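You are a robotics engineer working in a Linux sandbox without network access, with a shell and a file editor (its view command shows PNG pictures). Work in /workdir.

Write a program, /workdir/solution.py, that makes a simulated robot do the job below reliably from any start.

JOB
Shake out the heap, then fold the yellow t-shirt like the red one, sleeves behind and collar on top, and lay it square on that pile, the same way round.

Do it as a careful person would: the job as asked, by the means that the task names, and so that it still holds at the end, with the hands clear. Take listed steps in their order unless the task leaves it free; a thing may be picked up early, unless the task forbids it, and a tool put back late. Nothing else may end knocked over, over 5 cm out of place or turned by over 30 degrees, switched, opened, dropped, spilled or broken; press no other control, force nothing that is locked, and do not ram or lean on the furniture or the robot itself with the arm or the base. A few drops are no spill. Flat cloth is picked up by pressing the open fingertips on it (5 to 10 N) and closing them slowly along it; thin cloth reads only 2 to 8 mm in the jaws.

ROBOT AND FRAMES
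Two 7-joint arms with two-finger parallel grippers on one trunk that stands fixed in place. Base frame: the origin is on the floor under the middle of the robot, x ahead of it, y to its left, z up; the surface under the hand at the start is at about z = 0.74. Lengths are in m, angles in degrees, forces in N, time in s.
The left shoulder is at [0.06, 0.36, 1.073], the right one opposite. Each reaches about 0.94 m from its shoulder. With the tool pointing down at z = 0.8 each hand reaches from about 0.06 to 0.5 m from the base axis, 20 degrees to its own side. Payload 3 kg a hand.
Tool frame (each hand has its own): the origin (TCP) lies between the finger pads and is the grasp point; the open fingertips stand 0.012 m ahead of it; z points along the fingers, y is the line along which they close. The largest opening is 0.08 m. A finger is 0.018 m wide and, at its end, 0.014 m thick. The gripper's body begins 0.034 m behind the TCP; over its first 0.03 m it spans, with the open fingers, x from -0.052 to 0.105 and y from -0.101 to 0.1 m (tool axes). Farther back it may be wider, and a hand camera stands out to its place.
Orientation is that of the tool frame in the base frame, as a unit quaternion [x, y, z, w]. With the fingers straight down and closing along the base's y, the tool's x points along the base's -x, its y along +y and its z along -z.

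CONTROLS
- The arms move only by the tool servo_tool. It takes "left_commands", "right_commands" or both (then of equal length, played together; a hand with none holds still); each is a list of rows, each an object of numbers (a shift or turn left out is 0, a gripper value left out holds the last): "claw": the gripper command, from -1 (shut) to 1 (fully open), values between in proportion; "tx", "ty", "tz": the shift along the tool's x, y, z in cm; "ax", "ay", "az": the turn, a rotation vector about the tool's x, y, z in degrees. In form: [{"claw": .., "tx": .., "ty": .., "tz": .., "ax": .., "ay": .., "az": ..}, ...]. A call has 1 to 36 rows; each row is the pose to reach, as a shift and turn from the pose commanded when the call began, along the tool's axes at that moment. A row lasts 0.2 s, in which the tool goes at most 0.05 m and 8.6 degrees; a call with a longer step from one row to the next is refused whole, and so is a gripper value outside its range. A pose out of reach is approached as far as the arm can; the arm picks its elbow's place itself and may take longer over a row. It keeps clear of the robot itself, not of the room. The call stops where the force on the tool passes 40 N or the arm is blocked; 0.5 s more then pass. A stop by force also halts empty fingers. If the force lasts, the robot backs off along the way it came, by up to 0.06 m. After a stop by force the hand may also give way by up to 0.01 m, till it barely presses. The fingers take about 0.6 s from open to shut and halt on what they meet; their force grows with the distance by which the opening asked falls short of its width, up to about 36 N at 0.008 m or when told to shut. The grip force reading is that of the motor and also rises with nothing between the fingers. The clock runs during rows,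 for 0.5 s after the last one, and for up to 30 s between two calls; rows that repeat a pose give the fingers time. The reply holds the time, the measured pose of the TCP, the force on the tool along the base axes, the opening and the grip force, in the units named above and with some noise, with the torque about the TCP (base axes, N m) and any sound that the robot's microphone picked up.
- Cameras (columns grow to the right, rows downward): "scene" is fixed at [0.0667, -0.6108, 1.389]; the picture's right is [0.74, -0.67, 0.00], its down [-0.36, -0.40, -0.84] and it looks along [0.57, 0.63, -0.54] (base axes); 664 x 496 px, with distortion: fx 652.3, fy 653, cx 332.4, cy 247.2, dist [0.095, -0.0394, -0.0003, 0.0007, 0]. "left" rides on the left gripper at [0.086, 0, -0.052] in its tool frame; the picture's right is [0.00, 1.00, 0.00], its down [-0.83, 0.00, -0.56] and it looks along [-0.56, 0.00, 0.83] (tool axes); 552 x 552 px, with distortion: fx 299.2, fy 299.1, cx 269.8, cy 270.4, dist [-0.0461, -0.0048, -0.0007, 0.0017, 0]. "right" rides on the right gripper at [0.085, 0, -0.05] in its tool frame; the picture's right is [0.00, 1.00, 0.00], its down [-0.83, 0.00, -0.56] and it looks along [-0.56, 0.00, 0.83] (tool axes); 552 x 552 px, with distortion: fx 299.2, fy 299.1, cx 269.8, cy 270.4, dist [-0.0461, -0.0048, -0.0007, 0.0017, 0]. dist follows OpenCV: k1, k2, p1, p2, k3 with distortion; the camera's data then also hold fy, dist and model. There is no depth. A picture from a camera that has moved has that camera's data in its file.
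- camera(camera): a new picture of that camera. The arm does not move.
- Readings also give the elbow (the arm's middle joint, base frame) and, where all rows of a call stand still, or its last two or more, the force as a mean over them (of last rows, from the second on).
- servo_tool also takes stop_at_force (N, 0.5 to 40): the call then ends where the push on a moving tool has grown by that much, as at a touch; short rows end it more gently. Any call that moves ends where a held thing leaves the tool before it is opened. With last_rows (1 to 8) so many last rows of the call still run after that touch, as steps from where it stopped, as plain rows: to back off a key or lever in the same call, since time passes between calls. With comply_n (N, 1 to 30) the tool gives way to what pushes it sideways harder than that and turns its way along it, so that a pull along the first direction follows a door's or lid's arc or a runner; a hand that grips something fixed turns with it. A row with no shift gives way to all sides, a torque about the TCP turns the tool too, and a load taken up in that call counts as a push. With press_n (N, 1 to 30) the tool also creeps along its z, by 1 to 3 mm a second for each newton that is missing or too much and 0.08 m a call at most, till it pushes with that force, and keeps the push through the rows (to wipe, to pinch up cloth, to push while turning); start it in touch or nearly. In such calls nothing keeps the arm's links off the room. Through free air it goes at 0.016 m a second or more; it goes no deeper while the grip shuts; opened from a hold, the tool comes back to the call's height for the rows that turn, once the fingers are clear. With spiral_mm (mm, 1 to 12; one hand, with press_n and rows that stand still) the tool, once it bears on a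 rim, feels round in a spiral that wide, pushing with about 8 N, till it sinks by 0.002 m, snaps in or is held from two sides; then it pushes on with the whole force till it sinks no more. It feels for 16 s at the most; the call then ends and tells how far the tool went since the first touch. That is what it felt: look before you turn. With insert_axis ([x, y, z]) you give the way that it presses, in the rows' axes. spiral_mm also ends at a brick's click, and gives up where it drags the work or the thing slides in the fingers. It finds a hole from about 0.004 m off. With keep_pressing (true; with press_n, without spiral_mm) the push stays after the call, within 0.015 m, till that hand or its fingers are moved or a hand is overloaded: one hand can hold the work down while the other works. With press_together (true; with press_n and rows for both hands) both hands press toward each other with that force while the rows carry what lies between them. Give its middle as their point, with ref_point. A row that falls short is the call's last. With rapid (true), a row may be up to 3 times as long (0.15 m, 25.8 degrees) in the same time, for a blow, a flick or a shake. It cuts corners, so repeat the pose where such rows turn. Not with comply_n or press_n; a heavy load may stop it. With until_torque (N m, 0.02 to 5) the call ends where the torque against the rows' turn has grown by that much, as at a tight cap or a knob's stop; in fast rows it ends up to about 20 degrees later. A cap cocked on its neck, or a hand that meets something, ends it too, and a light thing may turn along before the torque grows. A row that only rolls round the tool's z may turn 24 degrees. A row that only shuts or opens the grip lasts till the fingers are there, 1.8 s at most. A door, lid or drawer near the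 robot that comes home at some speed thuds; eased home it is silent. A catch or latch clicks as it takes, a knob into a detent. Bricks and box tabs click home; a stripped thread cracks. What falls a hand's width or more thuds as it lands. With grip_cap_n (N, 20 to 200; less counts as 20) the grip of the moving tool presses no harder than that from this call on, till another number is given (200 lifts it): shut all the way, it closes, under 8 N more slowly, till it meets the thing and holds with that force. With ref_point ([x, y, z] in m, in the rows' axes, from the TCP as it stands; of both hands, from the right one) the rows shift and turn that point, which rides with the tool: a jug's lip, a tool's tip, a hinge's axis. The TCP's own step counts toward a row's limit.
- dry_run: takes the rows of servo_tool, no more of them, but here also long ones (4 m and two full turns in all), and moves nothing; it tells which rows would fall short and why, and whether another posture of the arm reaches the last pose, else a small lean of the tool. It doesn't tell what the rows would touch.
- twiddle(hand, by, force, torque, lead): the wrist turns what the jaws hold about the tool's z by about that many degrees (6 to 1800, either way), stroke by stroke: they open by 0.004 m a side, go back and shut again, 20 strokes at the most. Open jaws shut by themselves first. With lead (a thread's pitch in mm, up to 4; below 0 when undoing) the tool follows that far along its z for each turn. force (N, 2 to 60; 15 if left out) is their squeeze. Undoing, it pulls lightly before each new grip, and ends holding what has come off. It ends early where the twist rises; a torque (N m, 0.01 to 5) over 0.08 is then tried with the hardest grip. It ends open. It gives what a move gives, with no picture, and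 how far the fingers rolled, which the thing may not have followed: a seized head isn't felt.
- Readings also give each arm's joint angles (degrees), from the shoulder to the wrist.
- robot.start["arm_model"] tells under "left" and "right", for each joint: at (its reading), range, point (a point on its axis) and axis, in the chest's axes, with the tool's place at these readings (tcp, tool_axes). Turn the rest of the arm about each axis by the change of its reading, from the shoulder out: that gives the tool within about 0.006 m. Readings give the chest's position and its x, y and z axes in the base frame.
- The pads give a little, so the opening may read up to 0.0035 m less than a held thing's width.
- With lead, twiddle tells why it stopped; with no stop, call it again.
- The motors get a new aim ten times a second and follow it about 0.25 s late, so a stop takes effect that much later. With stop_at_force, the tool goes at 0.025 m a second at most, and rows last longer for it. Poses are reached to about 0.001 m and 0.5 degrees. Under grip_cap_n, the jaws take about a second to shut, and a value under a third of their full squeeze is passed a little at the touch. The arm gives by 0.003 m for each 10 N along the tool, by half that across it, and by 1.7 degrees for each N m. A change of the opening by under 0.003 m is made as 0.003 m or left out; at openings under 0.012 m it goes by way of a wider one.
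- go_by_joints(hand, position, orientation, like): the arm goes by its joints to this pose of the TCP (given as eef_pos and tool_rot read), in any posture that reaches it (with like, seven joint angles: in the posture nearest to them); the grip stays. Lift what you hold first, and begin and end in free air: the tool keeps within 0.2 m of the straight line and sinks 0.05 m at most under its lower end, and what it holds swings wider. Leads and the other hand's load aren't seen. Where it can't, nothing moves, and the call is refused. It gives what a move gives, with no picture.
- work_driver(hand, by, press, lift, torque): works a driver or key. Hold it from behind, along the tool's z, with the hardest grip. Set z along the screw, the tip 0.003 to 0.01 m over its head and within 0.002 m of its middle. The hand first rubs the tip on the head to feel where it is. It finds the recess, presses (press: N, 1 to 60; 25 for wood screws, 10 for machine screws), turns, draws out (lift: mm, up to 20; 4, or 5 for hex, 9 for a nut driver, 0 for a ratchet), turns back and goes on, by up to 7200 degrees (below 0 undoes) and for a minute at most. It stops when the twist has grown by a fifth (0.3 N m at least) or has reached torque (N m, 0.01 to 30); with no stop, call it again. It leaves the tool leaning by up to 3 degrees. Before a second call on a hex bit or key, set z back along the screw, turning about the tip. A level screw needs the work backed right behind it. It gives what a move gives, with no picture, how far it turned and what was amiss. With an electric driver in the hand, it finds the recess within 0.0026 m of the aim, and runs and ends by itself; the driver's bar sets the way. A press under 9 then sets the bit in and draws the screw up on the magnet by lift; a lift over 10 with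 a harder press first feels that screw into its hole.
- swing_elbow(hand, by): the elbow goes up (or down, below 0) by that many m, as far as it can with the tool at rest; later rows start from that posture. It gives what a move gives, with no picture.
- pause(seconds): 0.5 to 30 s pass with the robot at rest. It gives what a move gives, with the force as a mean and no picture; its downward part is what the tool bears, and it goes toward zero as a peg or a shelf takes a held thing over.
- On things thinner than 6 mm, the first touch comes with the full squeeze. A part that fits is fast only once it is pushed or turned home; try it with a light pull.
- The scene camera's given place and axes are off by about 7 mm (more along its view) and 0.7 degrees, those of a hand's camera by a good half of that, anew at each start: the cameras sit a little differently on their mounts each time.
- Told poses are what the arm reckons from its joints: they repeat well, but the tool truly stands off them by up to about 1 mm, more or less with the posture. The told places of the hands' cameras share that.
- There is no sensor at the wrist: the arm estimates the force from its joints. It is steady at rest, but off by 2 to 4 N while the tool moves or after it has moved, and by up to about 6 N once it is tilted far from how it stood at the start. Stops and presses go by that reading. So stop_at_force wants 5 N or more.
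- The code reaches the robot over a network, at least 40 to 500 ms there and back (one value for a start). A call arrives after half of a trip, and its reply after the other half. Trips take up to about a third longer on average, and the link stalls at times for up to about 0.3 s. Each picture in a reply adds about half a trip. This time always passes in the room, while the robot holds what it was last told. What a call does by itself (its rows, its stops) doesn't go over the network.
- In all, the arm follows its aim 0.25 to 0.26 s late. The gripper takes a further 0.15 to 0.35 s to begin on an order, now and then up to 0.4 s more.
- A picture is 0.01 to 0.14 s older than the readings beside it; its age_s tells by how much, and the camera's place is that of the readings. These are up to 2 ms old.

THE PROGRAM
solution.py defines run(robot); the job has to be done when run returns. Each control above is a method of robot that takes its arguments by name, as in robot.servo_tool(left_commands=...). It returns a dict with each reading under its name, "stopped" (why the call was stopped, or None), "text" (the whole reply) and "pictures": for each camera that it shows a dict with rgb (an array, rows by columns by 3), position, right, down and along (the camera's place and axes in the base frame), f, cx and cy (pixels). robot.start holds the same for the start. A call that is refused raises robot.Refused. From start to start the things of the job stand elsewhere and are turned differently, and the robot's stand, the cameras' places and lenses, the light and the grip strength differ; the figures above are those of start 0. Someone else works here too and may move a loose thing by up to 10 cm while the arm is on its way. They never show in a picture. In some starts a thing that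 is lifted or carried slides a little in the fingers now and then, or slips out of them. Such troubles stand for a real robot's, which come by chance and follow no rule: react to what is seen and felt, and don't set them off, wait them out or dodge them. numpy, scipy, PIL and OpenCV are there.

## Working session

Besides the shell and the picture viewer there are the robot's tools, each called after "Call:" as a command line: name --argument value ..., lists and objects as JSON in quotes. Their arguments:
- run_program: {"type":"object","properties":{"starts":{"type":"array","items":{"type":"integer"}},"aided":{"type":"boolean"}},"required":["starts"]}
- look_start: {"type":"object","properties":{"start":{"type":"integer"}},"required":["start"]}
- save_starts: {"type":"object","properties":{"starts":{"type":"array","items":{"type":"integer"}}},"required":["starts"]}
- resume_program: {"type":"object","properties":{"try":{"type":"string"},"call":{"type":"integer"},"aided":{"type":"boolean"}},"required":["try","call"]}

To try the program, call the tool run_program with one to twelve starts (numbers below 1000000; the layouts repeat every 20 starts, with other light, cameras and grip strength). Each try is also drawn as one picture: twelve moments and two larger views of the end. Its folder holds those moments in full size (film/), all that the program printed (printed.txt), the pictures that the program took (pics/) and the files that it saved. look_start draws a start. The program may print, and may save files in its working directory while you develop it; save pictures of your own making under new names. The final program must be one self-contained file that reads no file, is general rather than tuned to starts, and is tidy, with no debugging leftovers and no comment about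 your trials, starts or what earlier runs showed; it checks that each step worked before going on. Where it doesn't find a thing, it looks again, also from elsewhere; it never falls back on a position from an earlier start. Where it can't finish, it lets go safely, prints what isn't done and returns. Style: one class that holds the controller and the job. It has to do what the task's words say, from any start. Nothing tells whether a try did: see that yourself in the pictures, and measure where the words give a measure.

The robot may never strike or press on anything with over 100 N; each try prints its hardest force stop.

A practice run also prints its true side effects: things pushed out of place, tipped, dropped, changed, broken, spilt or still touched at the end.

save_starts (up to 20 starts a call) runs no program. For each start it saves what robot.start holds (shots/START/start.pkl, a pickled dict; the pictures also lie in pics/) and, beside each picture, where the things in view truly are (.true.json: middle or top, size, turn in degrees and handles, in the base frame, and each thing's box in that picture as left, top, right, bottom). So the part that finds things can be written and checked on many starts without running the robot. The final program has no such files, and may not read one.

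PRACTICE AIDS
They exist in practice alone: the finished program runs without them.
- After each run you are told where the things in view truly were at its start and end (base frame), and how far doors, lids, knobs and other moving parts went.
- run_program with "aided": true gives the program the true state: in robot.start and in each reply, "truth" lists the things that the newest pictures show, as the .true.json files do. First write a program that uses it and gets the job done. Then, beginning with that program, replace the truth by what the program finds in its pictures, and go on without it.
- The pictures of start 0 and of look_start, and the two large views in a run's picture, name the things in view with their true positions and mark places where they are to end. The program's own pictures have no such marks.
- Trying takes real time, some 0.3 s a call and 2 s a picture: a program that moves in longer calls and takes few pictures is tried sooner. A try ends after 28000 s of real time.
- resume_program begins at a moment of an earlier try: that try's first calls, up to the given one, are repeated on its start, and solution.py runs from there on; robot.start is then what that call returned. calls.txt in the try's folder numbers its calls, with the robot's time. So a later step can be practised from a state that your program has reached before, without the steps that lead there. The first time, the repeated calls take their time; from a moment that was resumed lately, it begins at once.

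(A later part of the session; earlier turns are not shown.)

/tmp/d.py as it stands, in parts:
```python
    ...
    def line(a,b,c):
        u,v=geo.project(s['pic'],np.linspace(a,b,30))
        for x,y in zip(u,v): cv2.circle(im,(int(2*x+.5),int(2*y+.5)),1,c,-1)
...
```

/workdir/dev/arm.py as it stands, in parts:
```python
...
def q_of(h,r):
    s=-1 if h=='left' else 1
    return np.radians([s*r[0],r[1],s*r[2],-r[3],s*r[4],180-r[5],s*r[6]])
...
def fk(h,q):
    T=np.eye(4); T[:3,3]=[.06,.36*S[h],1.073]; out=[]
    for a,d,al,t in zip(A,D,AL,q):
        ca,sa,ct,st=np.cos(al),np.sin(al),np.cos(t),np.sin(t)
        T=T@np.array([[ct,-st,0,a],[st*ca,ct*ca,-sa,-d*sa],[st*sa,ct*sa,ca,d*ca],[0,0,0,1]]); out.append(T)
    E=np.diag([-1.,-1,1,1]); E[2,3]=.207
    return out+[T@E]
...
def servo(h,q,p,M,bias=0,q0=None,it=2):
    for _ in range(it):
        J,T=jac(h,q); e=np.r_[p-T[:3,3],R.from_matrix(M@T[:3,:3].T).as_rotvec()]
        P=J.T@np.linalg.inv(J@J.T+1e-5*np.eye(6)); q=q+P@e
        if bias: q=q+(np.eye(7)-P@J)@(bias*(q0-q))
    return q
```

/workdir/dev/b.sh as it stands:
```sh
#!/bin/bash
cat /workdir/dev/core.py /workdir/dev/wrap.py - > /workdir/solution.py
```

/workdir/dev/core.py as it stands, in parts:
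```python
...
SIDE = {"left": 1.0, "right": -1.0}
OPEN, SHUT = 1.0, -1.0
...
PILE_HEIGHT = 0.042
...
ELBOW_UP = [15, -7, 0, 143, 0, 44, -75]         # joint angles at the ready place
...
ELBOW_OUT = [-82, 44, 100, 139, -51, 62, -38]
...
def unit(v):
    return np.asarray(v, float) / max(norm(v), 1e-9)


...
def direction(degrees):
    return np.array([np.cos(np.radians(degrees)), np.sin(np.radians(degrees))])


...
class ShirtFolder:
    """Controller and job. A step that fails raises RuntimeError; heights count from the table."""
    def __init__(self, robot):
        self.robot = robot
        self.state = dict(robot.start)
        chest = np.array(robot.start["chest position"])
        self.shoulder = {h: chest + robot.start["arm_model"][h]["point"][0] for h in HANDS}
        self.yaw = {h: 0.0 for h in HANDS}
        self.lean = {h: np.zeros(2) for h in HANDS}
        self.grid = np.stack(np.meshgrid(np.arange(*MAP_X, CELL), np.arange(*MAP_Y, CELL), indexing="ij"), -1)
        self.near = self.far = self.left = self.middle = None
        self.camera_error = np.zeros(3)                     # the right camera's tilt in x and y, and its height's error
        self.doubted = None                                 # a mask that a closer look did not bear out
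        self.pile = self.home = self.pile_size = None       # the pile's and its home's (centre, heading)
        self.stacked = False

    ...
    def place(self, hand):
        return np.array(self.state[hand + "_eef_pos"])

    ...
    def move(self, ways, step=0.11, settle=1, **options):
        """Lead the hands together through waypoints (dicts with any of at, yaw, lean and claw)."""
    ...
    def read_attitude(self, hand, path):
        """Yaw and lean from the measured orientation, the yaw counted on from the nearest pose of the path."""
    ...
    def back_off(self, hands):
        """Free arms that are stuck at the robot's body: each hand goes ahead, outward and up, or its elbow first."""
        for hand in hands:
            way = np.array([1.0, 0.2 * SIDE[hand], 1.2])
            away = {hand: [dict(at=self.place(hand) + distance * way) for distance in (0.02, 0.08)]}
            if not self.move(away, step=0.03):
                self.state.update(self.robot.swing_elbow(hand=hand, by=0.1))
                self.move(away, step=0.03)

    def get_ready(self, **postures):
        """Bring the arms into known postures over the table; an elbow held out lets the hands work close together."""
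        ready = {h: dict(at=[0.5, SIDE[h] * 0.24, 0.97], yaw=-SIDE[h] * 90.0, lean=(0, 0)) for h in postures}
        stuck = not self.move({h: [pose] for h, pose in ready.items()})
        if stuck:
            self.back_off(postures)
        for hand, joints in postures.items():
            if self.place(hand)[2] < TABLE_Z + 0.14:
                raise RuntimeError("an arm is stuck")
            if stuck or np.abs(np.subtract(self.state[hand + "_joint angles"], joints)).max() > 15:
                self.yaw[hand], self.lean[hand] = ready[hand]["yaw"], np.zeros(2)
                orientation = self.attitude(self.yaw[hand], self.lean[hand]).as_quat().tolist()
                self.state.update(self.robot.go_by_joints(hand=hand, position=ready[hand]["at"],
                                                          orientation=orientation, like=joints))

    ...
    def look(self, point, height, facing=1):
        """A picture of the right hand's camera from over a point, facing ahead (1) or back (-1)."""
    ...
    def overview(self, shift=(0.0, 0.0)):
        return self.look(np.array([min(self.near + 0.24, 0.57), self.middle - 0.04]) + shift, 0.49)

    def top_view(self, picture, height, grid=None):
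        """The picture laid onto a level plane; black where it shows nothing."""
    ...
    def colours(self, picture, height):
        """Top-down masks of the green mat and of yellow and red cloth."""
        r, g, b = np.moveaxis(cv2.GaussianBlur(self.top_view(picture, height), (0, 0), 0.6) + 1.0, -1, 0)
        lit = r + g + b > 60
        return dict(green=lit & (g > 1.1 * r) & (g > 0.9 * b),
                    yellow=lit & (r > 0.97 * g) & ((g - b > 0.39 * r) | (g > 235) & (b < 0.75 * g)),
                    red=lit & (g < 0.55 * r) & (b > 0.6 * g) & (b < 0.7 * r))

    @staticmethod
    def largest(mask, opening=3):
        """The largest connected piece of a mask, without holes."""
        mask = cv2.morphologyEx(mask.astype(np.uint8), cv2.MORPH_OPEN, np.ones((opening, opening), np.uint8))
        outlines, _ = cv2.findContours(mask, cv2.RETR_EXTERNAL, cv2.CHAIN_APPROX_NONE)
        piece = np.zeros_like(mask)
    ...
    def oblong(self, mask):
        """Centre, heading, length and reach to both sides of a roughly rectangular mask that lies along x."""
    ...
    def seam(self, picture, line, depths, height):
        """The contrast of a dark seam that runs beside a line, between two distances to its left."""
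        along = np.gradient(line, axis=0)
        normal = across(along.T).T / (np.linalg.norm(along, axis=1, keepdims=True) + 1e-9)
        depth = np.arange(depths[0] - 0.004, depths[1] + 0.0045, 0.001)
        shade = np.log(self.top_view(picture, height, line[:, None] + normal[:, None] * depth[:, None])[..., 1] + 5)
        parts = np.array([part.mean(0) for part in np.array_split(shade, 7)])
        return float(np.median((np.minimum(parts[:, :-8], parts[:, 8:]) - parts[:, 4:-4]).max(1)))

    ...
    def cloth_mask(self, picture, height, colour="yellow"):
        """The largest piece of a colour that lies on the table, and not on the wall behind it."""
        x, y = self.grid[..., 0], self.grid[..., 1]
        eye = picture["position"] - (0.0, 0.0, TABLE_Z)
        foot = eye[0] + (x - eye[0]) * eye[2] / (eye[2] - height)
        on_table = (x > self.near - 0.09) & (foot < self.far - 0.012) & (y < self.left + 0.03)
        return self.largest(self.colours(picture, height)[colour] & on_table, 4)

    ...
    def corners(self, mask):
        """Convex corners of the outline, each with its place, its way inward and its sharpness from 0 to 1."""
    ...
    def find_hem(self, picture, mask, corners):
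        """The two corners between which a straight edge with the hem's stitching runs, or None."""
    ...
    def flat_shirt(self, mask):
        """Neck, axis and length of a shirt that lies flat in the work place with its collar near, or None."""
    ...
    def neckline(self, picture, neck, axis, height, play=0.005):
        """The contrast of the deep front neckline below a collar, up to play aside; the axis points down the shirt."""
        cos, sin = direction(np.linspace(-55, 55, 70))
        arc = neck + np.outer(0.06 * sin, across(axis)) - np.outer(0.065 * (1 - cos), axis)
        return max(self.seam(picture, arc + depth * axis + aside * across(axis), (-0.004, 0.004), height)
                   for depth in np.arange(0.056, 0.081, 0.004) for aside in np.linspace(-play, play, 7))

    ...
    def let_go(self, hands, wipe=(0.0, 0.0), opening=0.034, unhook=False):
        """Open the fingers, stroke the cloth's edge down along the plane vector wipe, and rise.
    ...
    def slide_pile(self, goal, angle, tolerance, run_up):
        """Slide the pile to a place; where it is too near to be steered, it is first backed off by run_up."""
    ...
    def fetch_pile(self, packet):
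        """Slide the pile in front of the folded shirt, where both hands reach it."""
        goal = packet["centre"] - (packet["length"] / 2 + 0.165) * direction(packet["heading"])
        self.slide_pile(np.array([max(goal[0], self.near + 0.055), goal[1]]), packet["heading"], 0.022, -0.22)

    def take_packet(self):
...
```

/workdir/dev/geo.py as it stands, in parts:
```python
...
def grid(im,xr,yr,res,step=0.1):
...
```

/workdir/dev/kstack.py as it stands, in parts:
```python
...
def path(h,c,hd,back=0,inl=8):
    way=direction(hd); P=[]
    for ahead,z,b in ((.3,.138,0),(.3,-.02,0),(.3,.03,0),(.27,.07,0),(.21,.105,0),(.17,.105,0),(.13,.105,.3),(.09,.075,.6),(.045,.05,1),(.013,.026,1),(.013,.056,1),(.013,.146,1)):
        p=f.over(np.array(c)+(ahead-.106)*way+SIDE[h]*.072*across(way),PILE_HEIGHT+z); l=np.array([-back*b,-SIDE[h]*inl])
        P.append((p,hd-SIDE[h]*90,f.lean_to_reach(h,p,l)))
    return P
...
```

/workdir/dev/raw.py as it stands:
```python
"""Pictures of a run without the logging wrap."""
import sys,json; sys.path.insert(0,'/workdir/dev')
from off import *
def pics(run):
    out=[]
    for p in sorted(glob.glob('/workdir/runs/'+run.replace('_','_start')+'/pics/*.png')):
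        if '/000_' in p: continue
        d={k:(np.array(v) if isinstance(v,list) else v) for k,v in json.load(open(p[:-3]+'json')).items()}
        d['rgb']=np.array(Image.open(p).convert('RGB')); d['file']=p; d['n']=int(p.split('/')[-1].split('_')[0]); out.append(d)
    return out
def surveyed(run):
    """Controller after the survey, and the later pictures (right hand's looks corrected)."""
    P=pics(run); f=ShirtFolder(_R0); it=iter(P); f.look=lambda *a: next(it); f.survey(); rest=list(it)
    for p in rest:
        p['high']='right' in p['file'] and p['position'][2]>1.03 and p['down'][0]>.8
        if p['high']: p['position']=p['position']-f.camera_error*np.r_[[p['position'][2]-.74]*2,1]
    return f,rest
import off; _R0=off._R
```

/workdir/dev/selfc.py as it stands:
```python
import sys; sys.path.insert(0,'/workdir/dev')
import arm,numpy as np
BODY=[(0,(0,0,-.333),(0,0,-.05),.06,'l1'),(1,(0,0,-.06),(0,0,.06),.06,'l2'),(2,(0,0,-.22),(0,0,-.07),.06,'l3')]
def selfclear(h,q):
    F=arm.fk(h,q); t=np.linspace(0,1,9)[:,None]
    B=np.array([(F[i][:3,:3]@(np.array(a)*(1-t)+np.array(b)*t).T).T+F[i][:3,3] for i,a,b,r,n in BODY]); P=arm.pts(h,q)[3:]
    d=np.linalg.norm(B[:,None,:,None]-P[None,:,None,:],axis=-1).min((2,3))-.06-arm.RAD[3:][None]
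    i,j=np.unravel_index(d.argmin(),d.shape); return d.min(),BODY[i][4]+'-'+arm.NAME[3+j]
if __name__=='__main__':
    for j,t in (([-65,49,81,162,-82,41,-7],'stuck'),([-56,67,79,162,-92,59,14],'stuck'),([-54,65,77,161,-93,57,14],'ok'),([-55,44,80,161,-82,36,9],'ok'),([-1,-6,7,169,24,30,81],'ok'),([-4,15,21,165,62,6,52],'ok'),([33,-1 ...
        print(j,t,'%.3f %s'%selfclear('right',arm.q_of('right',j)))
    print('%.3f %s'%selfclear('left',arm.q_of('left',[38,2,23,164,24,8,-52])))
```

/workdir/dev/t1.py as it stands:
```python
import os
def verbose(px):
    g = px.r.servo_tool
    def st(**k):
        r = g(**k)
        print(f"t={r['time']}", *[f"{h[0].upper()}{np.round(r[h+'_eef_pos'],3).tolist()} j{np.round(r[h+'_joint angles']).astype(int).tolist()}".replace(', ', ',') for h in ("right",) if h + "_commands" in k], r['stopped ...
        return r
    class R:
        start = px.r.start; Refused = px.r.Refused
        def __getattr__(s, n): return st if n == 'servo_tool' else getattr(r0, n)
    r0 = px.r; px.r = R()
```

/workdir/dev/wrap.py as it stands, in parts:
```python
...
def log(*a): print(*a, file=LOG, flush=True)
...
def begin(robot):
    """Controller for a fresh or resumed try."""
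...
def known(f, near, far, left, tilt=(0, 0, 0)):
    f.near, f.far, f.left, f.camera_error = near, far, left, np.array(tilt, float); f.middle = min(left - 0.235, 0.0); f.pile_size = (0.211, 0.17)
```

Call:
resume_program --try "050_start135" --call 15 --aided true

```text
start 135: the program crashed; ended at 54 s after 14 calls; force stops 0; side effects: none; picture: runs/052_start135/film.png
truly, at the start (base frame, m): yellow t-shirt middle [0.474, -0.199, 0.772], its own corners (two of the hem, then the upper outer ends) [[0.553, -0.194, 0.741], [0.481, -0.204, 0.741], [0.425, -0.101, 0.741], [0.529, -0.276, 0.741]], the middle of its top edge [0.39, -0.177, 0.745], 20% lying open; folded red t-shirt middle [0.451, -0.628, 0.771], turned -89.0 degrees; folded blue t-shirt middle [0.461, -0.624, 0.75], turned -91.0 degrees
truly, at the end (base frame, m): yellow t-shirt middle [0.474, -0.199, 0.772], its own corners (two of the hem, then the upper outer ends) [[0.553, -0.194, 0.741], [0.481, -0.204, 0.741], [0.425, -0.101, 0.741], [0.529, -0.276, 0.741]], the middle of its top edge [0.39, -0.177, 0.745], 20% lying open
[-55.7, 67.0, 78.6, 161.8, -92.1, 59.1, 13.9] [ 0.2578 -0.1019  0.8152]
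t=37.6 R[0.258,-0.102,0.815] j[-56,67,79,162,-92,59,14]  (row 1: the arm would meet the robot's body; short by 0.016 m and 0.0 degrees)
t=39.6 R[0.258,-0.102,0.815] j[-56,67,79,162,-92,59,14]  (row 1: the arm would meet the robot's body; short by 0.016 m and 0.0 degrees)
[-55.7, 67.0, 78.6, 161.8, -92.1, 59.1, 13.9] [ 0.2578 -0.1019  0.8152]
t=41.1 R[0.258,-0.102,0.816] j[-56,67,79,162,-92,59,14]  (row 1: the arm would meet the robot's body; short by 0.031 m and 2.0 degrees)
t=43.2 
t=44.2 R[0.258,-0.102,0.816] j[-56,67,79,162,-92,59,14]  (row 1: the arm would meet the robot's body; short by 0.016 m and 0.0 degrees)
t=46.2 R[0.258,-0.102,0.815] j[-56,67,79,162,-92,59,14]  (row 1: the arm would meet the robot's body; short by 0.016 m and 0.0 degrees)
t=47.1 R[0.258,-0.102,0.816] j[-56,67,79,162,-92,59,14]  (row 1: the arm would meet the robot's body; short by 0.106 m and 2.0 degrees)
t=49.3 
t=50.3 R[0.258,-0.102,0.816] j[-56,67,79,162,-92,59,14]  (row 1: the arm would meet the robot's body; short by 0.016 m and 0.0 degrees)
t=52.3 R[0.258,-0.102,0.816] j[-56,67,79,162,-92,59,14]  (row 1: the arm would meet the robot's body; short by 0.016 m and 0.0 degrees)
Traceback (most recent call last):
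  File "solution.py", line 981, in run
    f.look((.35, -.03), .36)
    ~~~~~~^^^^^^^^^^^^^^^^^^
  File "solution.py", line 216, in look
    self.get_ready(left=ELBOW_UP, right=ELBOW_UP)
    ~~~~~~~~~~~~~~^^^^^^^^^^^^^^^^^^^^^^^^^^^^^^^
  File "solution.py", line 196, in get_ready
    raise RuntimeError("an arm is stuck")
RuntimeError: an arm is stuck
```

```bash
cd /workdir; cat > dev/t3.py <<'E'
def run(robot):
    px, f = begin(robot)
    back = Rotation.from_quat(f.state['right_tool_rot']).inv()
    def probe(d, w):
        row = dict(zip(("tx", "ty", "tz", "ax", "ay", "az"), map(float, [*back.apply(d) * 100, *back.apply(w)])))
        r = robot.dry_run(right_commands=[row]); return r
    r = probe([.03, 0, 0], [0, 0, 0]); print({k: v for k, v in r.items() if k != 'pictures'})
    for d in ([1,0,0],[-1,0,0],[0,1,0],[0,-1,0],[0,0,1],[0,0,-1],[1,1,0],[1,1,1],[1,0,1],[1,-1,1],[1,-.2,1.2],[1,0,.5],[0,1,1],[1,-1,0]):
        print(d, probe(unit(d) * .03, [0, 0, 0])['text'][:130].replace('\n', ' '))
    for w in ([8,0,0],[-8,0,0],[0,8,0],[0,-8,0],[0,0,8],[0,0,-8]):
        print('turn', w, probe([0, 0, .002], w)['text'][:130].replace('\n', ' '))
    for by in (0.02, -0.02, 0.1):
        r = robot.swing_elbow(hand='right', by=by); print(by, r['right_joint angles'], [l for l in r['text'].split('\n') if 'lbow' in l or 'body' in l])
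E
cat dev/t1.py dev/t3.py | bash dev/b.sh; cd dev; python - <<'E'
from kstack import *
q=arm.q_of('right',[-55.7, 67.0, 78.6, 161.8, -92.1, 59.1, 13.9]); T=arm.fk('right',q)[7]; print(selfclear('right',q))
for d in np.eye(3): print(d,(selfclear('right',arm.servo('right',q,T[:3,3]+.01*d,T[:3,:3]))[0]-selfclear('right',q)[0])*100)
for d in np.eye(3): print('turn',d,(selfclear('right',arm.servo('right',q,T[:3,3],Rotation.from_rotvec(3*d,degrees=True).as_matrix()@T[:3,:3]))[0]-selfclear('right',q)[0])*1000/3)
E
```

```text
(np.float64(0.034879639798692005), 'l2-fore2')
[1. 0. 0.] 0.5578469651993865
[0. 1. 0.] 0.6710549847289125
[0. 0. 1.] -0.37185223577296395
turn [1. 0. 0.] -1.1938088240337346
turn [0. 1. 0.] 1.445289512677671
turn [0. 0. 1.] 0.17990147195115955
```

Call:
resume_program --try "050_start135" --call 15 --aided true

```text
start 135: the program ran to its end; ended at 45 s after 24 calls; force stops 0; side effects: none; picture: runs/053_start135/film.png
truly, at the start (base frame, m): yellow t-shirt middle [0.474, -0.199, 0.772], its own corners (two of the hem, then the upper outer ends) [[0.553, -0.194, 0.741], [0.481, -0.204, 0.741], [0.425, -0.101, 0.741], [0.529, -0.276, 0.741]], the middle of its top edge [0.39, -0.177, 0.745], 20% lying open; folded red t-shirt middle [0.451, -0.628, 0.771], turned -89.0 degrees; folded blue t-shirt middle [0.461, -0.624, 0.75], turned -91.0 degrees
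truly, at the end (base frame, m): yellow t-shirt middle [0.474, -0.199, 0.772], its own corners (two of the hem, then the upper outer ends) [[0.553, -0.194, 0.741], [0.481, -0.204, 0.741], [0.425, -0.101, 0.741], [0.529, -0.276, 0.741]], the middle of its top edge [0.39, -0.177, 0.745], 20% lying open
{'stopped': None, 'text': 'every row is in reach', 'every row is in reach': '', 'truth': [{'name': 'yellow t-shirt', 'centre': [0.474, -0.199, 0.772], 'corners': [[0.377, -0.155, 0.742], [0.545, -0.298, 0.744], [0.575, -0.25, 0.743], [0.427, -0.082, 0.748]], 'top_z': 0.851, 'own_corners': [[0.553, -0.194, 0.741], [0.481, -0.204, 0.741], [0.425, -0.101, 0.741], [0.529, -0.276, 0.741]], 'lies_open': 0.2, 'neck': [0.39, -0.177, 0.745]}]}
[1, 0, 0] every row is in reach
[-1, 0, 0] right hand would fall short: row 1 (row 1: the arm would meet the robot's body; short by 0.03 m and 0.0 degrees; another posture o
[0, 1, 0] every row is in reach
[0, -1, 0] right hand would fall short: row 1 (row 1: the arm would meet the robot's body; short by 0.03 m and 0.0 degrees; another posture o
[0, 0, 1] right hand would fall short: row 1 (row 1: the arm would meet the robot's body; short by 0.03 m and 0.0 degrees; another posture o
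[0, 0, -1] every row is in reach
[1, 1, 0] every row is in reach
[1, 1, 1] every row is in reach
[1, 0, 1] every row is in reach
[1, -1, 1] right hand would fall short: row 1 (row 1: the arm would meet the robot's body; short by 0.03 m and 0.0 degrees; another posture o
[1, -0.2, 1.2] right hand would fall short: row 1 (row 1: the arm would meet the robot's body; short by 0.03 m and 0.0 degrees; another posture o
[1, 0, 0.5] every row is in reach
[0, 1, 1] every row is in reach
[1, -1, 0] right hand would fall short: row 1 (row 1: the arm would meet the robot's body; short by 0.03 m and 0.0 degrees; another posture o
turn [8, 0, 0] right hand would fall short: row 1 (row 1: the arm would meet the robot's body; short by 0.002 m and 8.0 degrees; another posture 
turn [-8, 0, 0] every row is in reach
turn [0, 8, 0] every row is in reach
turn [0, -8, 0] right hand would fall short: row 1 (row 1: the arm would meet the robot's body; short by 0.002 m and 8.0 degrees; another posture 
turn [0, 0, 8] every row is in reach
turn [0, 0, -8] right hand would fall short: row 1 (row 1: the arm would meet the robot's body; short by 0.002 m and 8.0 degrees; another posture 
0.02 [-55.7, 67.0, 78.6, 161.8, -92.1, 59.1, 13.9] ['left_elbow: [0.056, 0.336, 1.399]', 'right_elbow: [0.294, -0.56, 1.182]']
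-0.02 [-56.5, 70.5, 78.6, 161.9, -93.5, 62.4, 13.7] ['left_elbow: [0.056, 0.336, 1.399]', 'right_elbow: [0.2951, -0.568, 1.163]']
0.1 [-55.9, 67.2, 78.6, 161.9, -92.2, 59.3, 13.7] ['left_elbow: [0.056, 0.336, 1.399]', 'right_elbow: [0.2939, -0.5609, 1.1809]']
```

```bash
cd /workdir; python - <<'E'
s=open('dev/core.py').read()
def rep(a,b):
    global s
    assert s.count(a)==1,a
    s=s.replace(a,b)
rep('''        """Free arms that are stuck at the robot's body: each hand goes ahead, outward and up, or its elbow first."""
        for hand in hands:
            way = np.array([1.0, 0.2 * SIDE[hand], 1.2])
            away = {hand: [dict(at=self.place(hand) + distance * way) for distance in (0.02, 0.08)]}
            if not self.move(away, step=0.03):
                self.state.update(self.robot.swing_elbow(hand=hand, by=0.1))
                self.move(away, step=0.03)
''','''        """Free arms that are stuck at the robot's body: each hand goes ahead and up."""
        for hand in hands:
            away = [dict(at=self.place(hand) + (ahead, 0.0, up)) for ahead, up in ((0.02, 0.013), (0.09, 0.1))]
            self.move({hand: away}, step=0.03)
''')
rep('''        goal = packet["centre"] - (packet["length"] / 2 + 0.165) * direction(packet["heading"])
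        self.slide_pile(np.array([max(goal[0], self.near + 0.055), goal[1]]), packet["heading"], 0.022, -0.22)
''','''        angle = float(np.clip(packet["heading"], -2.0, 3.0))
        goal = packet["centre"] - (packet["length"] / 2 + 0.165) * direction(angle)
        self.slide_pile(np.array([max(goal[0], self.near + 0.055), goal[1]]), angle, 0.022, -0.22)
''')
open('dev/core.py','w').write(s)
E
cat > dev/t3.py <<'E'
def run(robot):
    px, f = begin(robot); verbose(px)
    known(f, 0.2633, 0.8386, 0.2129, [-0.0023, -0.0036, -0.004])
    f.read_attitude('right', [np.r_[f.place('right'), 90.0, 0, 0]])
    f.look((.35, -.03), .36)
    print('-- wide inward lay with the elbow out')
    for y in (-.26, -.31, -.2):
        f.get_ready(left=ELBOW_UP, right=ELBOW_OUT)
        f.move({'right': [dict(at=[x, y, z], claw=SHUT) for x, z in ((.6, 1.1), (.38, .93), (.33, .86), (.27, .78))]}, step=.07)
        f.let_go(['right']); f.overview()
E
cat dev/t1.py dev/t3.py | bash dev/b.sh
```

```text
(no output)
```

Call:
resume_program --try "050_start135" --call 15 --aided true

```text
start 135: the program ran to its end; ended at 95 s after 25 calls; force stops 0; side effects: none; picture: runs/054_start135/film.png
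truly, at the start (base frame, m): yellow t-shirt middle [0.474, -0.199, 0.772], its own corners (two of the hem, then the upper outer ends) [[0.553, -0.194, 0.741], [0.481, -0.204, 0.741], [0.425, -0.101, 0.741], [0.529, -0.276, 0.741]], the middle of its top edge [0.39, -0.177, 0.745], 20% lying open; folded red t-shirt middle [0.451, -0.628, 0.771], turned -89.0 degrees; folded blue t-shirt middle [0.461, -0.624, 0.75], turned -91.0 degrees
truly, at the end (base frame, m): yellow t-shirt middle [0.474, -0.199, 0.772], its own corners (two of the hem, then the upper outer ends) [[0.553, -0.194, 0.741], [0.481, -0.204, 0.741], [0.425, -0.101, 0.741], [0.529, -0.276, 0.741]], the middle of its top edge [0.39, -0.177, 0.745], 20% lying open
t=38.1 R[0.258,-0.102,0.816] j[-56,67,79,162,-92,59,14]  (row 1: the arm would meet the robot's body; short by 0.031 m and 2.0 degrees)
t=40.1 
t=42.0 R[0.348,-0.102,0.916] j[-63,69,97,152,-71,69,-2] 
t=43.5 R[0.499,-0.24,0.971] j[-76,69,101,137,-68,82,-28] 
t=50.0 R[0.35,-0.031,1.101] j[18,-15,24,127,16,78,36] 
-- wide inward lay with the elbow out
t=53.1 R[0.5,-0.239,0.969] j[14,-7,1,143,1,44,-75] 
t=60.8 R[0.27,-0.26,0.78] j[-54,19,65,167,-41,35,-37] 
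t=63.8 R[0.27,-0.26,0.9] j[-104,42,119,168,-37,67,-36] 
t=67.1 R[0.503,-0.06,1.229] j[-99,-8,126,87,13,102,27] 
t=69.6 R[0.5,-0.24,0.97] j[-99,17,114,143,-22,47,-58] 
t=75.2 R[0.27,-0.311,0.78] j[-67,20,66,167,-39,38,-50] 
t=78.1 R[0.27,-0.311,0.9] j[-117,40,120,168,-33,70,-50] 
t=80.9 R[0.505,-0.061,1.228] j[-110,-7,137,87,12,102,28] 
t=83.2 R[0.5,-0.239,0.971] j[-109,13,124,143,-15,45,-64] 
t=89.0 R[0.27,-0.199,0.781] j[-32,14,57,168,-40,23,-25] 
t=91.9 R[0.269,-0.2,0.901] j[-95,37,123,168,-36,58,-26] 
t=94.7 R[0.502,-0.06,1.23] j[-97,-8,123,88,13,102,27]
```

```bash
cd /workdir; sed -i 's/joints)).max() > 15:/joints)).max() > 8:/' dev/core.py; cp dev/core8.py solution.py; cat > dev/bright.py <<'E'
"""Cache of looks from unaided runs, and a brightening model."""
import sys; sys.path.insert(0,'/workdir/dev')
from raw import *
def level(rgb):
    r,g,b=np.moveaxis(rgb.astype(float),-1,0); m=(g>1.15*r)&(g>1.05*b)&(g>60); return np.median(r[m]) if m.sum()>500 else np.nan
def bright(p,k):
    rng=np.random.default_rng(0); x=p['rgb'].astype(np.float32); s=cv2.GaussianBlur(x,(0,0),.7)
    return {**p,'rgb':np.clip(s*k+(x-s)*k**.5,0,254).round().astype('u1')}
def lanes(runs=('047','048')):
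    for run in runs:
        for d in sorted(glob.glob(f'/workdir/runs/{run}_start*')):
            k=d.split('start')[1]; f,P=surveyed(f'{run}_{k}'); yield int(k),f,P
if __name__=='__main__':
    T=[]
    for k,f,P in lanes(('042','047','048')[1:]):
        L=[level(p['rgb']) for p in P if p['high']]; print(k,'first %.0f overview %.0f last %.0f'%(L[0],np.median(L),L[-1]))
    f,P=surveyed('048_143')
    for p in P[:2]:
        v=cv2.GaussianBlur(f.top_view(p,.04),(0,0),.6)+1; r,g,b=np.moveaxis(v,-1,0); x,y=f.grid[...,0],f.grid[...,1]
        wood=(x>.3)&(x<.58)&(y<-.68)&(y>-.85)&(r>50); red=(np.hypot(x-.416,y+.557)<.075)
        q=lambda a:np.percentile(a,[.5,5,50,95,99.5]).round(2)
        print('wood (g-b)/r',q(((g-b)/r)[wood]),'g/r',q((g/r)[wood]),'b/g',q((b/g)[wood])); print('red g/r',q((g/r)[red]),'b/g',q((b/g)[red]))
E
python dev/bright.py
```

```text
124 first 110 overview 107 last 120
125 first 117 overview 103 last 118
126 first 115 overview 109 last 117
127 first 129 overview 127 last 135
128 first 103 overview 98 last 104
129 first 112 overview 103 last 120
130 first 127 overview 116 last 130
131 first 97 overview 100 last 111
132 first 128 overview 128 last 125
133 first 124 overview 116 last 117
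134 first 96 overview 102 last 103
137 first 146 overview 128 last 144
135 first 105 overview 98 last 105
136 first 125 overview 122 last 114
138 first 108 overview 104 last 113
139 first 118 overview 120 last 134
140 first 110 overview 101 last 118
141 first 95 overview 88 last 105
142 first 87 overview 86 last 100
143 first 207 overview 206 last 210
144 first 118 overview 110 last 115
145 first 108 overview 103 last 115
146 first 120 overview 112 last 113
147 first 109 overview 106 last 105
wood (g-b)/r [0.08 0.24 0.33 0.38 0.39] g/r [0.75 0.79 0.91 1.   1.  ] b/g [0.59 0.59 0.63 0.73 0.92]
red g/r [0.49 0.5  0.54 0.63 0.66] b/g [0.8  0.8  0.82 0.85 0.86]
wood (g-b)/r [0.13 0.24 0.32 0.37 0.38] g/r [0.72 0.74 0.92 1.   1.  ] b/g [0.59 0.6  0.64 0.72 0.87]
red g/r [0.56 0.59 0.65 0.69 0.7 ] b/g [0.83 0.84 0.85 0.86 0.87]
```

```bash
cd /workdir; cat > dev/br2.py <<'E'
from bright import *
T=[]
for k,f,P in lanes():
    if k in (143,145): continue
    p=P[-1]; m=f.cloth_mask(p,.06); s=f.oblong(m)
    if s['centre'][1]>-.53: continue
    gain=208/level(p['rgb']); q=bright(p,gain); v=cv2.GaussianBlur(f.top_view(q,.06),(0,0),.6); v0=cv2.GaussianBlur(f.top_view(p,.06),(0,0),.6)+1
    r,g,b=np.moveaxis(v0,-1,0); ring=(cv2.dilate(m.astype('u1'),np.ones((41,41),'u1'))>0)&~(cv2.dilate(m.astype('u1'),np.ones((11,11),'u1'))>0)&(r>g)&(g>.7*r)
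    core=cv2.erode(m.astype('u1'),np.ones((5,5),'u1'))>0
    pc=lambda a:np.percentile(a,[2,50,98]).round(2)
    if ring.sum()>50: print(k,'%.2f'%gain,'shirt b',pc(v[...,2][core]),'(g-b)/r',pc(((v[...,1]-v[...,2])/v[...,0])[core]),'wood b',pc(v[...,2][ring]),'(g-b)/r',pc(((v[...,1]-v[...,2])/v[...,0])[ring]),'orig',pc(((g-b)/r)[core]),pc(((g-b)/r)[ring]))
    if len(T)<5: T.append(q['rgb'])
f,P=surveyed('048_143'); T.append(P[1]['rgb'])
Image.fromarray(np.vstack([np.hstack(T[:3]),np.hstack(T[3:6])])).resize((1242,828)).save('/workdir/pics/m.png')
E
cd dev; python br2.py
```

```text
124 1.73 shirt b [ 66.84 102.55 140.52] (g-b)/r [0.45 0.59 0.68] wood b [ 78.23 121.66 165.73] (g-b)/r [0.1  0.3  0.36] orig [0.47 0.51 0.53] [0.1  0.28 0.32]
125 1.76 shirt b [ 62.45  95.02 125.39] (g-b)/r [0.51 0.62 0.69] wood b [ 66.52 118.82 244.3 ] (g-b)/r [0.03 0.28 0.37] orig [0.46 0.5  0.52] [0.06 0.27 0.36]
127 1.54 shirt b [ 82.23 105.44 133.6 ] (g-b)/r [0.47 0.58 0.67] wood b [109.8  143.63 227.86] (g-b)/r [0.07 0.3  0.38] orig [0.44 0.5  0.54] [0.07 0.27 0.3 ]
128 2.00 shirt b [ 80.06 109.59 138.79] (g-b)/r [0.45 0.57 0.66] wood b [ 92.87 133.36 242.48] (g-b)/r [0.03 0.29 0.38] orig [0.47 0.51 0.52] [0.04 0.27 0.3 ]
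129 1.73 shirt b [ 70.03 100.21 141.86] (g-b)/r [0.44 0.6  0.69] wood b [ 76.28 112.86 177.86] (g-b)/r [0.11 0.31 0.38] orig [0.48 0.52 0.54] [0.11 0.3  0.34]
131 1.87 shirt b [ 91.73 119.4  143.84] (g-b)/r [0.43 0.53 0.64] wood b [102.46 135.41 219.27] (g-b)/r [0.1  0.3  0.38] orig [0.49 0.53 0.55] [0.1  0.28 0.32]
134 2.02 shirt b [ 67.96  98.18 130.56] (g-b)/r [0.49 0.61 0.71] wood b [ 60.76 117.27 167.33] (g-b)/r [0.14 0.33 0.4 ] orig [0.48 0.53 0.54] [0.14 0.31 0.34]
135 1.98 shirt b [ 95.04 115.84 141.01] (g-b)/r [0.44 0.54 0.62] wood b [ 96.33 140.58 170.35] (g-b)/r [0.25 0.3  0.36] orig [0.48 0.53 0.54] [0.22 0.28 0.3 ]
138 1.84 shirt b [ 89.55 119.24 148.04] (g-b)/r [0.42 0.53 0.64] wood b [ 83.73 136.62 186.78] (g-b)/r [0.1  0.28 0.35] orig [0.47 0.51 0.52] [0.09 0.26 0.3 ]
139 1.55 shirt b [ 85.08 116.07 153.98] (g-b)/r [0.39 0.54 0.65] wood b [ 91.37 131.82 230.95] (g-b)/r [0.05 0.29 0.36] orig [0.48 0.52 0.54] [0.05 0.28 0.32]
144 1.81 shirt b [ 78.26 104.9  135.62] (g-b)/r [0.47 0.59 0.68] wood b [ 88.24 121.75 162.21] (g-b)/r [0.27 0.31 0.38] orig [0.47 0.52 0.53] [0.27 0.29 0.31]
147 1.98 shirt b [ 83.93 104.6  132.6 ] (g-b)/r [0.48 0.59 0.67] wood b [105.34 147.57 247.82] (g-b)/r [0.02 0.33 0.41] orig [0.48 0.52 0.53] [0.08 0.29 0.33]/workdir/dev/br2.py:11: RuntimeWarning: invalid value encountered in divide
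  if ring.sum()>50: print(k,'%.2f'%gain,'shirt b',pc(v[...,2][core]),'(g-b)/r',pc(((v[...,1]-v[...,2])/v[...,0])[core]),'wood b',pc(v[...,2][ring]),'(g-b)/r',pc(((v[...,1]-v[...,2])/v[...,0])[ring]),'orig',pc(((g-b)/r)[core]),pc(((g-b)/r)[ring]))
```

View /workdir/pics/m.png

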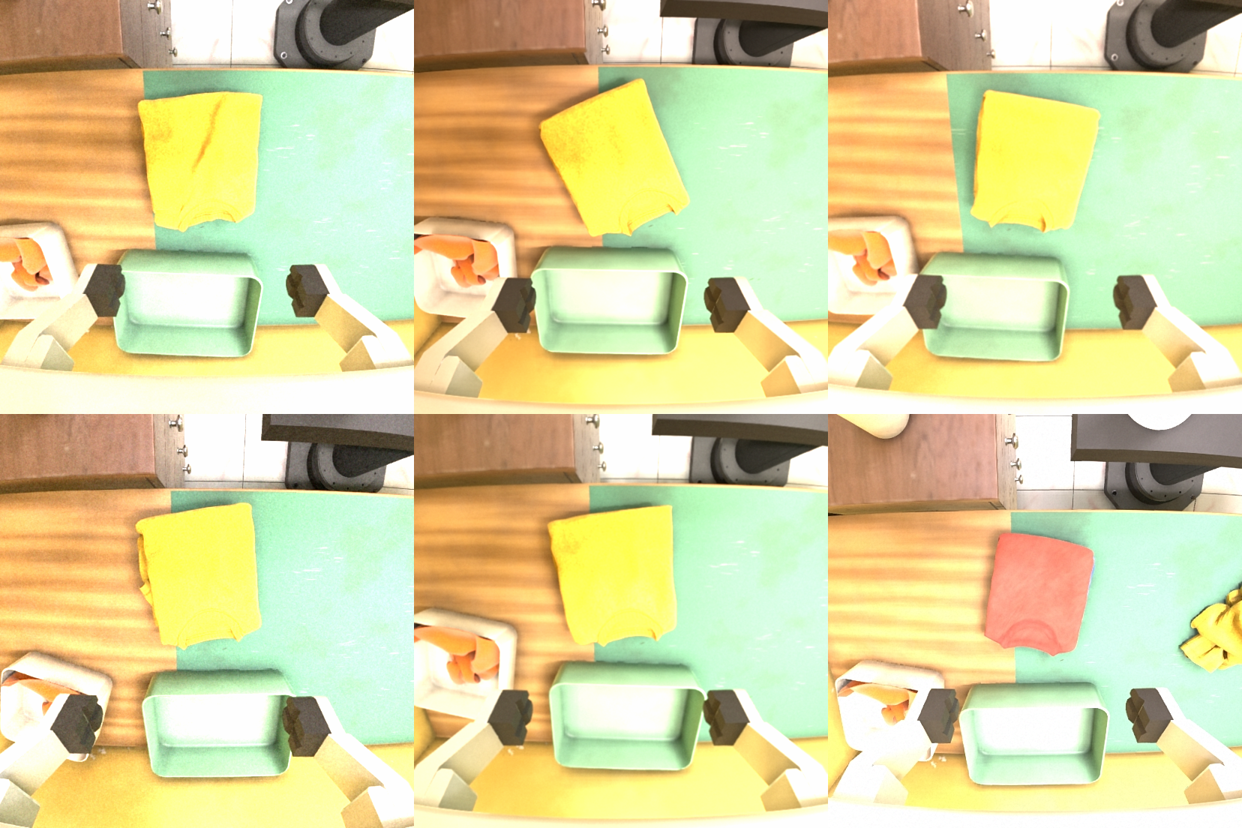

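```bash
cd /workdir; python - <<'E'
s=open('dev/core.py').read()
def rep(a,b):
    global s
    assert s.count(a)==1,a
    s=s.replace(a,b)
rep('''        """Top-down masks of the green mat and of yellow and red cloth."""
        r, g, b = np.moveaxis(cv2.GaussianBlur(self.top_view(picture, height), (0, 0), 0.6) + 1.0, -1, 0)
        lit = r + g + b > 60
        return dict(green=lit & (g > 1.1 * r) & (g > 0.9 * b),
                    yellow=lit & (r > 0.97 * g) & ((g - b > 0.39 * r) | (g > 235) & (b < 0.75 * g)),
                    red=lit & (g < 0.55 * r) & (b > 0.6 * g) & (b < 0.7 * r))
''','''        """Top-down masks of the green mat and of yellow and red cloth.

        Overexposed cloth looks paler. Pale yellow counts only in the work place, as the bare wood beside it is alike.
        """
        r, g, b = np.moveaxis(cv2.GaussianBlur(self.top_view(picture, height), (0, 0), 0.6) + 1.0, -1, 0)
        lit = r + g + b > 60
        pale_yellow = (g > 235) & (b < 0.75 * g) & (self.grid[..., 1] > self.middle - 0.4)
        pale_red = (r > 245) & (g < 0.8 * r) & (b > 0.76 * g) & (b < g)
        return dict(green=lit & (g > 1.1 * r) & (g > 0.9 * b),
                    yellow=lit & (r > 0.97 * g) & ((g - b > 0.41 * r) | pale_yellow),
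                    red=lit & (g < 0.55 * r) & (b > 0.6 * g) & (b < 0.7 * r) | pale_red)
''')
rep('''        self.near = self.far = self.left = self.middle = None
''','''        self.near = self.far = self.left = None             # the table's edges
        self.middle = 0.0                                   # y of the work place
''')
rep('''        shade = np.log(self.top_view(picture, height, line[:, None] + normal[:, None] * depth[:, None])[..., 1] + 5)
''','''        band = self.top_view(picture, height, line[:, None] + normal[:, None] * depth[:, None])
        overexposed = np.median(band[..., 1]) > 240
        shade = np.log(band[..., 2 if overexposed else 1] + 5)
''')
open('dev/core.py','w').write(s)
E
cat > dev/br3.py <<'E'
from bright import *
import core8
def old(f):
    o=core8.ShirtFolder.__new__(core8.ShirtFolder); o.__dict__.update(f.__dict__); return o
def sh(s): return np.r_[s['centre']*1000,s['heading'],s['length']*1000,np.median(s['limits'].sum(1))*1000]
for k,f,P in lanes():
    if k==143: continue
    o=old(f); gain=208/np.median([level(p['rgb']) for p in P if p['high']]); out=[]
    B=lambda p:bright(p,gain)
    r0=sh(o.oblong(o.cloth_mask(P[0],PILE_HEIGHT,'red'))); out.append('red %.0f %.0f'%tuple(np.abs(sh(f.oblong(f.cloth_mask(p,PILE_HEIGHT,'red')))-r0).max() for p in (P[0],B(P[0]))))
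    O=[p for p in P if p['high'] and p['position'][2]>1.28]; d=[]
    for p in O:
        m=o.cloth_mask(p,.005); d.append([(m^f.cloth_mask(q,.005)).sum()/m.sum()*100 for q in (p,B(p))])
    out.append('mask%% %.1f %.1f'%tuple(np.max(d,0)))
    for i,p in enumerate(P):
        if p['high'] and p['position'][2]<1.09:
            s=o.flat_shirt(o.cloth_mask(P[i-1],.005))
            if s: out.append('neck %.0f %.0f %.0f/%.0f'%tuple(1000*g.neckline(q,s['neck'],s['axis'],.005) for g,q in ((o,p),(f,p),(o,B(p)),(f,B(p)))))
    if k!=145:
        p=P[-1]; s=o.oblong(o.cloth_mask(p,.06)); way=direction(s['heading']); neck=s['centre']+s['length']/2*way
        out.append('end %.0f %.0f'%tuple(np.abs(sh(f.oblong(f.cloth_mask(q,.06)))-sh(s)).max() for q in (p,B(p))))
        out.append('collar %.0f %.0f %.0f/%.0f'%tuple(1000*g.neckline(q,neck,-way,.064,.015) for g,q in ((o,p),(f,p),(o,B(p)),(f,B(p)))))
    H=[]
    for p in O[:6]:
        m=o.cloth_mask(p,.005); c=o.corners(m); H.append(''.join('01'[g.find_hem(q,m,c) is not None] for g,q in ((o,p),(f,p),(f,B(p)))))
    print(k,*out,'hem',*H,sep=' | ',flush=True)
E
cd dev; python br3.py
```

```text
124 | red 0 2 | mask% 2.8 2.1 | neck 16 16 0/34 | end 4 10 | collar 123 123 0/173 | hem | 000 | 111 | 111 | 111 | 000 | 000
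125 | red 0 5 | mask% 3.0 1.7 | neck 113 113 5/157 | neck 10 10 0/22 | end 2 2 | collar 127 127 0/179 | hem | 000 | 111 | 111 | 111 | 111 | 111
126 | red 0 4 | mask% 1.8 1.3 | neck 13 13 0/29 | end 1 4 | collar 87 87 0/121 | hem | 000 | 111 | 111 | 111 | 000 | 000
127 | red 0 2 | mask% 2.9 3.3 | neck 101 101 0/134 | neck 12 12 0/16 | end 2 3 | collar 88 88 0/141 | hem | 000 | 111 | 111 | 000 | 001 | 111
128 | red 0 3 | mask% 2.3 1.7 | neck 82 82 1/101 | neck 18 18 0/37 | end 2 5 | collar 134 134 0/184 | hem | 000 | 111 | 111 | 111 | 000 | 000
129 | red 0 7 | mask% 2.2 1.4 | neck 9 9 0/18 | end 3 10 | collar 103 103 0/157 | hem | 000 | 111 | 111 | 111 | 000 | 000
130 | red 0 2 | mask% 2.4 2.2 | neck 95 95 0/122 | neck 10 10 0/21 | neck 72 72 1/115 | neck 12 12 0/23 | end 2 7 | collar 69 69 0/88 | hem | 000 | 111 | 001 | 001 | 111 | 111
131 | red 0 1 | mask% 1.4 1.6 | neck 96 96 0/113 | neck 13 13 0/20 | end 2 14 | collar 102 102 0/137 | hem | 000 | 111 | 001 | 111 | 000 | 000
132 | red 0 2 | mask% 2.0 1.4 | neck 105 105 0/139 | neck 10 10 0/16 | end 0 0 | collar 124 124 5/182 | hem | 000 | 111 | 001 | 111 | 000 | 000
133 | red 0 2 | mask% 3.2 2.0 | neck 14 14 0/22 | end 2 2 | collar 122 122 5/195 | hem | 000 | 111 | 111 | 111 | 000 | 000
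134 | red 0 1 | mask% 2.1 1.4 | neck 9 9 0/15 | neck 16 16 0/28 | end 4 7 | collar 69 69 0/117 | hem | 000 | 111 | 111 | 111 | 000 | 000
137 | red 0 3 | mask% 1.9 1.4 | neck 13 13 0/21 | end 3 7 | collar 109 109 0/128 | hem | 000 | 111 | 001 | 011 | 000 | 000
135 | red 0 2 | mask% 2.0 1.7 | neck 17 17 0/18 | neck 14 14 0/19 | end 2 8 | collar 95 95 0/145 | hem | 000 | 000 | 111 | 000 | 000 | 000
136 | red 0 2 | mask% 3.0 3.0 | neck 74 74 43/92 | neck 16 16 0/30 | end 2 6 | collar 135 135 19/194 | hem | 000 | 111 | 001 | 111 | 111 | 001
138 | red 0 2 | mask% 2.0 2.2 | neck 95 95 4/113 | neck 13 13 0/17 | end 2 12 | collar 107 107 0/130 | hem | 000 | 111 | 111 | 001 | 000 | 000
139 | red 0 2 | mask% 2.1 1.5 | neck 75 75 3/91 | neck 15 15 0/29 | end 2 21 | collar 112 112 0/151 | hem | 000 | 111 | 001 | 001 | 111 | 111
140 | red 0 2 | mask% 1.0 1.6 | neck 15 15 0/28 | end 1 9 | collar 123 123 0/166 | hem | 000 | 111 | 111 | 111 | 000 | 000
141 | red 0 3 | mask% 0.5 1.4 | neck 13 13 0/30 | end 1 34 | collar 134 134 0/188 | hem | 000 | 111 | 111 | 111 | 000 | 000
142 | red 0 1 | mask% 0.6 1.7 | neck 19 19 0/29 | end 0 11 | collar 139 139 0/210 | hem | 000 | 111 | 111 | 111 | 000 | 000
144 | red 0 3 | mask% 2.2 1.9 | neck 13 13 0/22 | end 2 4 | collar 132 132 0/198 | hem | 000 | 111 | 111 | 111 | 000 | 000
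145 | red 0 6 | mask% 1.7 1.4 | neck 114 114 0/133 | neck 15 15 0/22 | hem | 000 | 111 | 111 | 111 | 111 | 111
146 | red 0 2 | mask% 1.7 1.5 | neck 12 12 0/18 | end 2 2 | collar 120 120 0/177 | hem | 000 | 111 | 111 | 111 | 000 | 000
147 | red 0 101 | mask% 1.1 1.4 | neck 120 120 0/178 | neck 19 19 0/27 | end 1 2 | collar 127 127 4/176 | hem | 000 | 111 | 111 | 001 | 111 | 111
```

```bash
cd /workdir/dev; cat > br4.py <<'E'
from bright import *
T=[]
for r,i,c,h in (('048_141',-1,'yellow',.06),('048_139',-1,'yellow',.06),('047_131',-1,'yellow',.06),('048_138',-1,'yellow',.06),('048_147',0,'red',.042),('047_129',0,'red',.042)):
    f,P=surveyed(r); q=bright(P[i],208/np.median([level(p['rgb']) for p in P if p['high']])); v=f.top_view(q,h).astype('u1'); m=f.cloth_mask(q,h,c)
    cs,_=cv2.findContours(m.astype('u1'),0,1); v=np.ascontiguousarray(v); cv2.drawContours(v,cs,-1,(0,0,255),1); T.append(v[:330,20:380][::-1,::-1]); print(r,level(q['rgb']))
Image.fromarray(np.vstack([np.hstack(T[:3]),np.hstack(T[3:6])])).save('/workdir/pics/m.png')
E
python br4.py
```

```text
048_141 180.0
048_139 194.0
047_131 189.0
048_138 188.0
048_147 204.0
047_129 198.0
```

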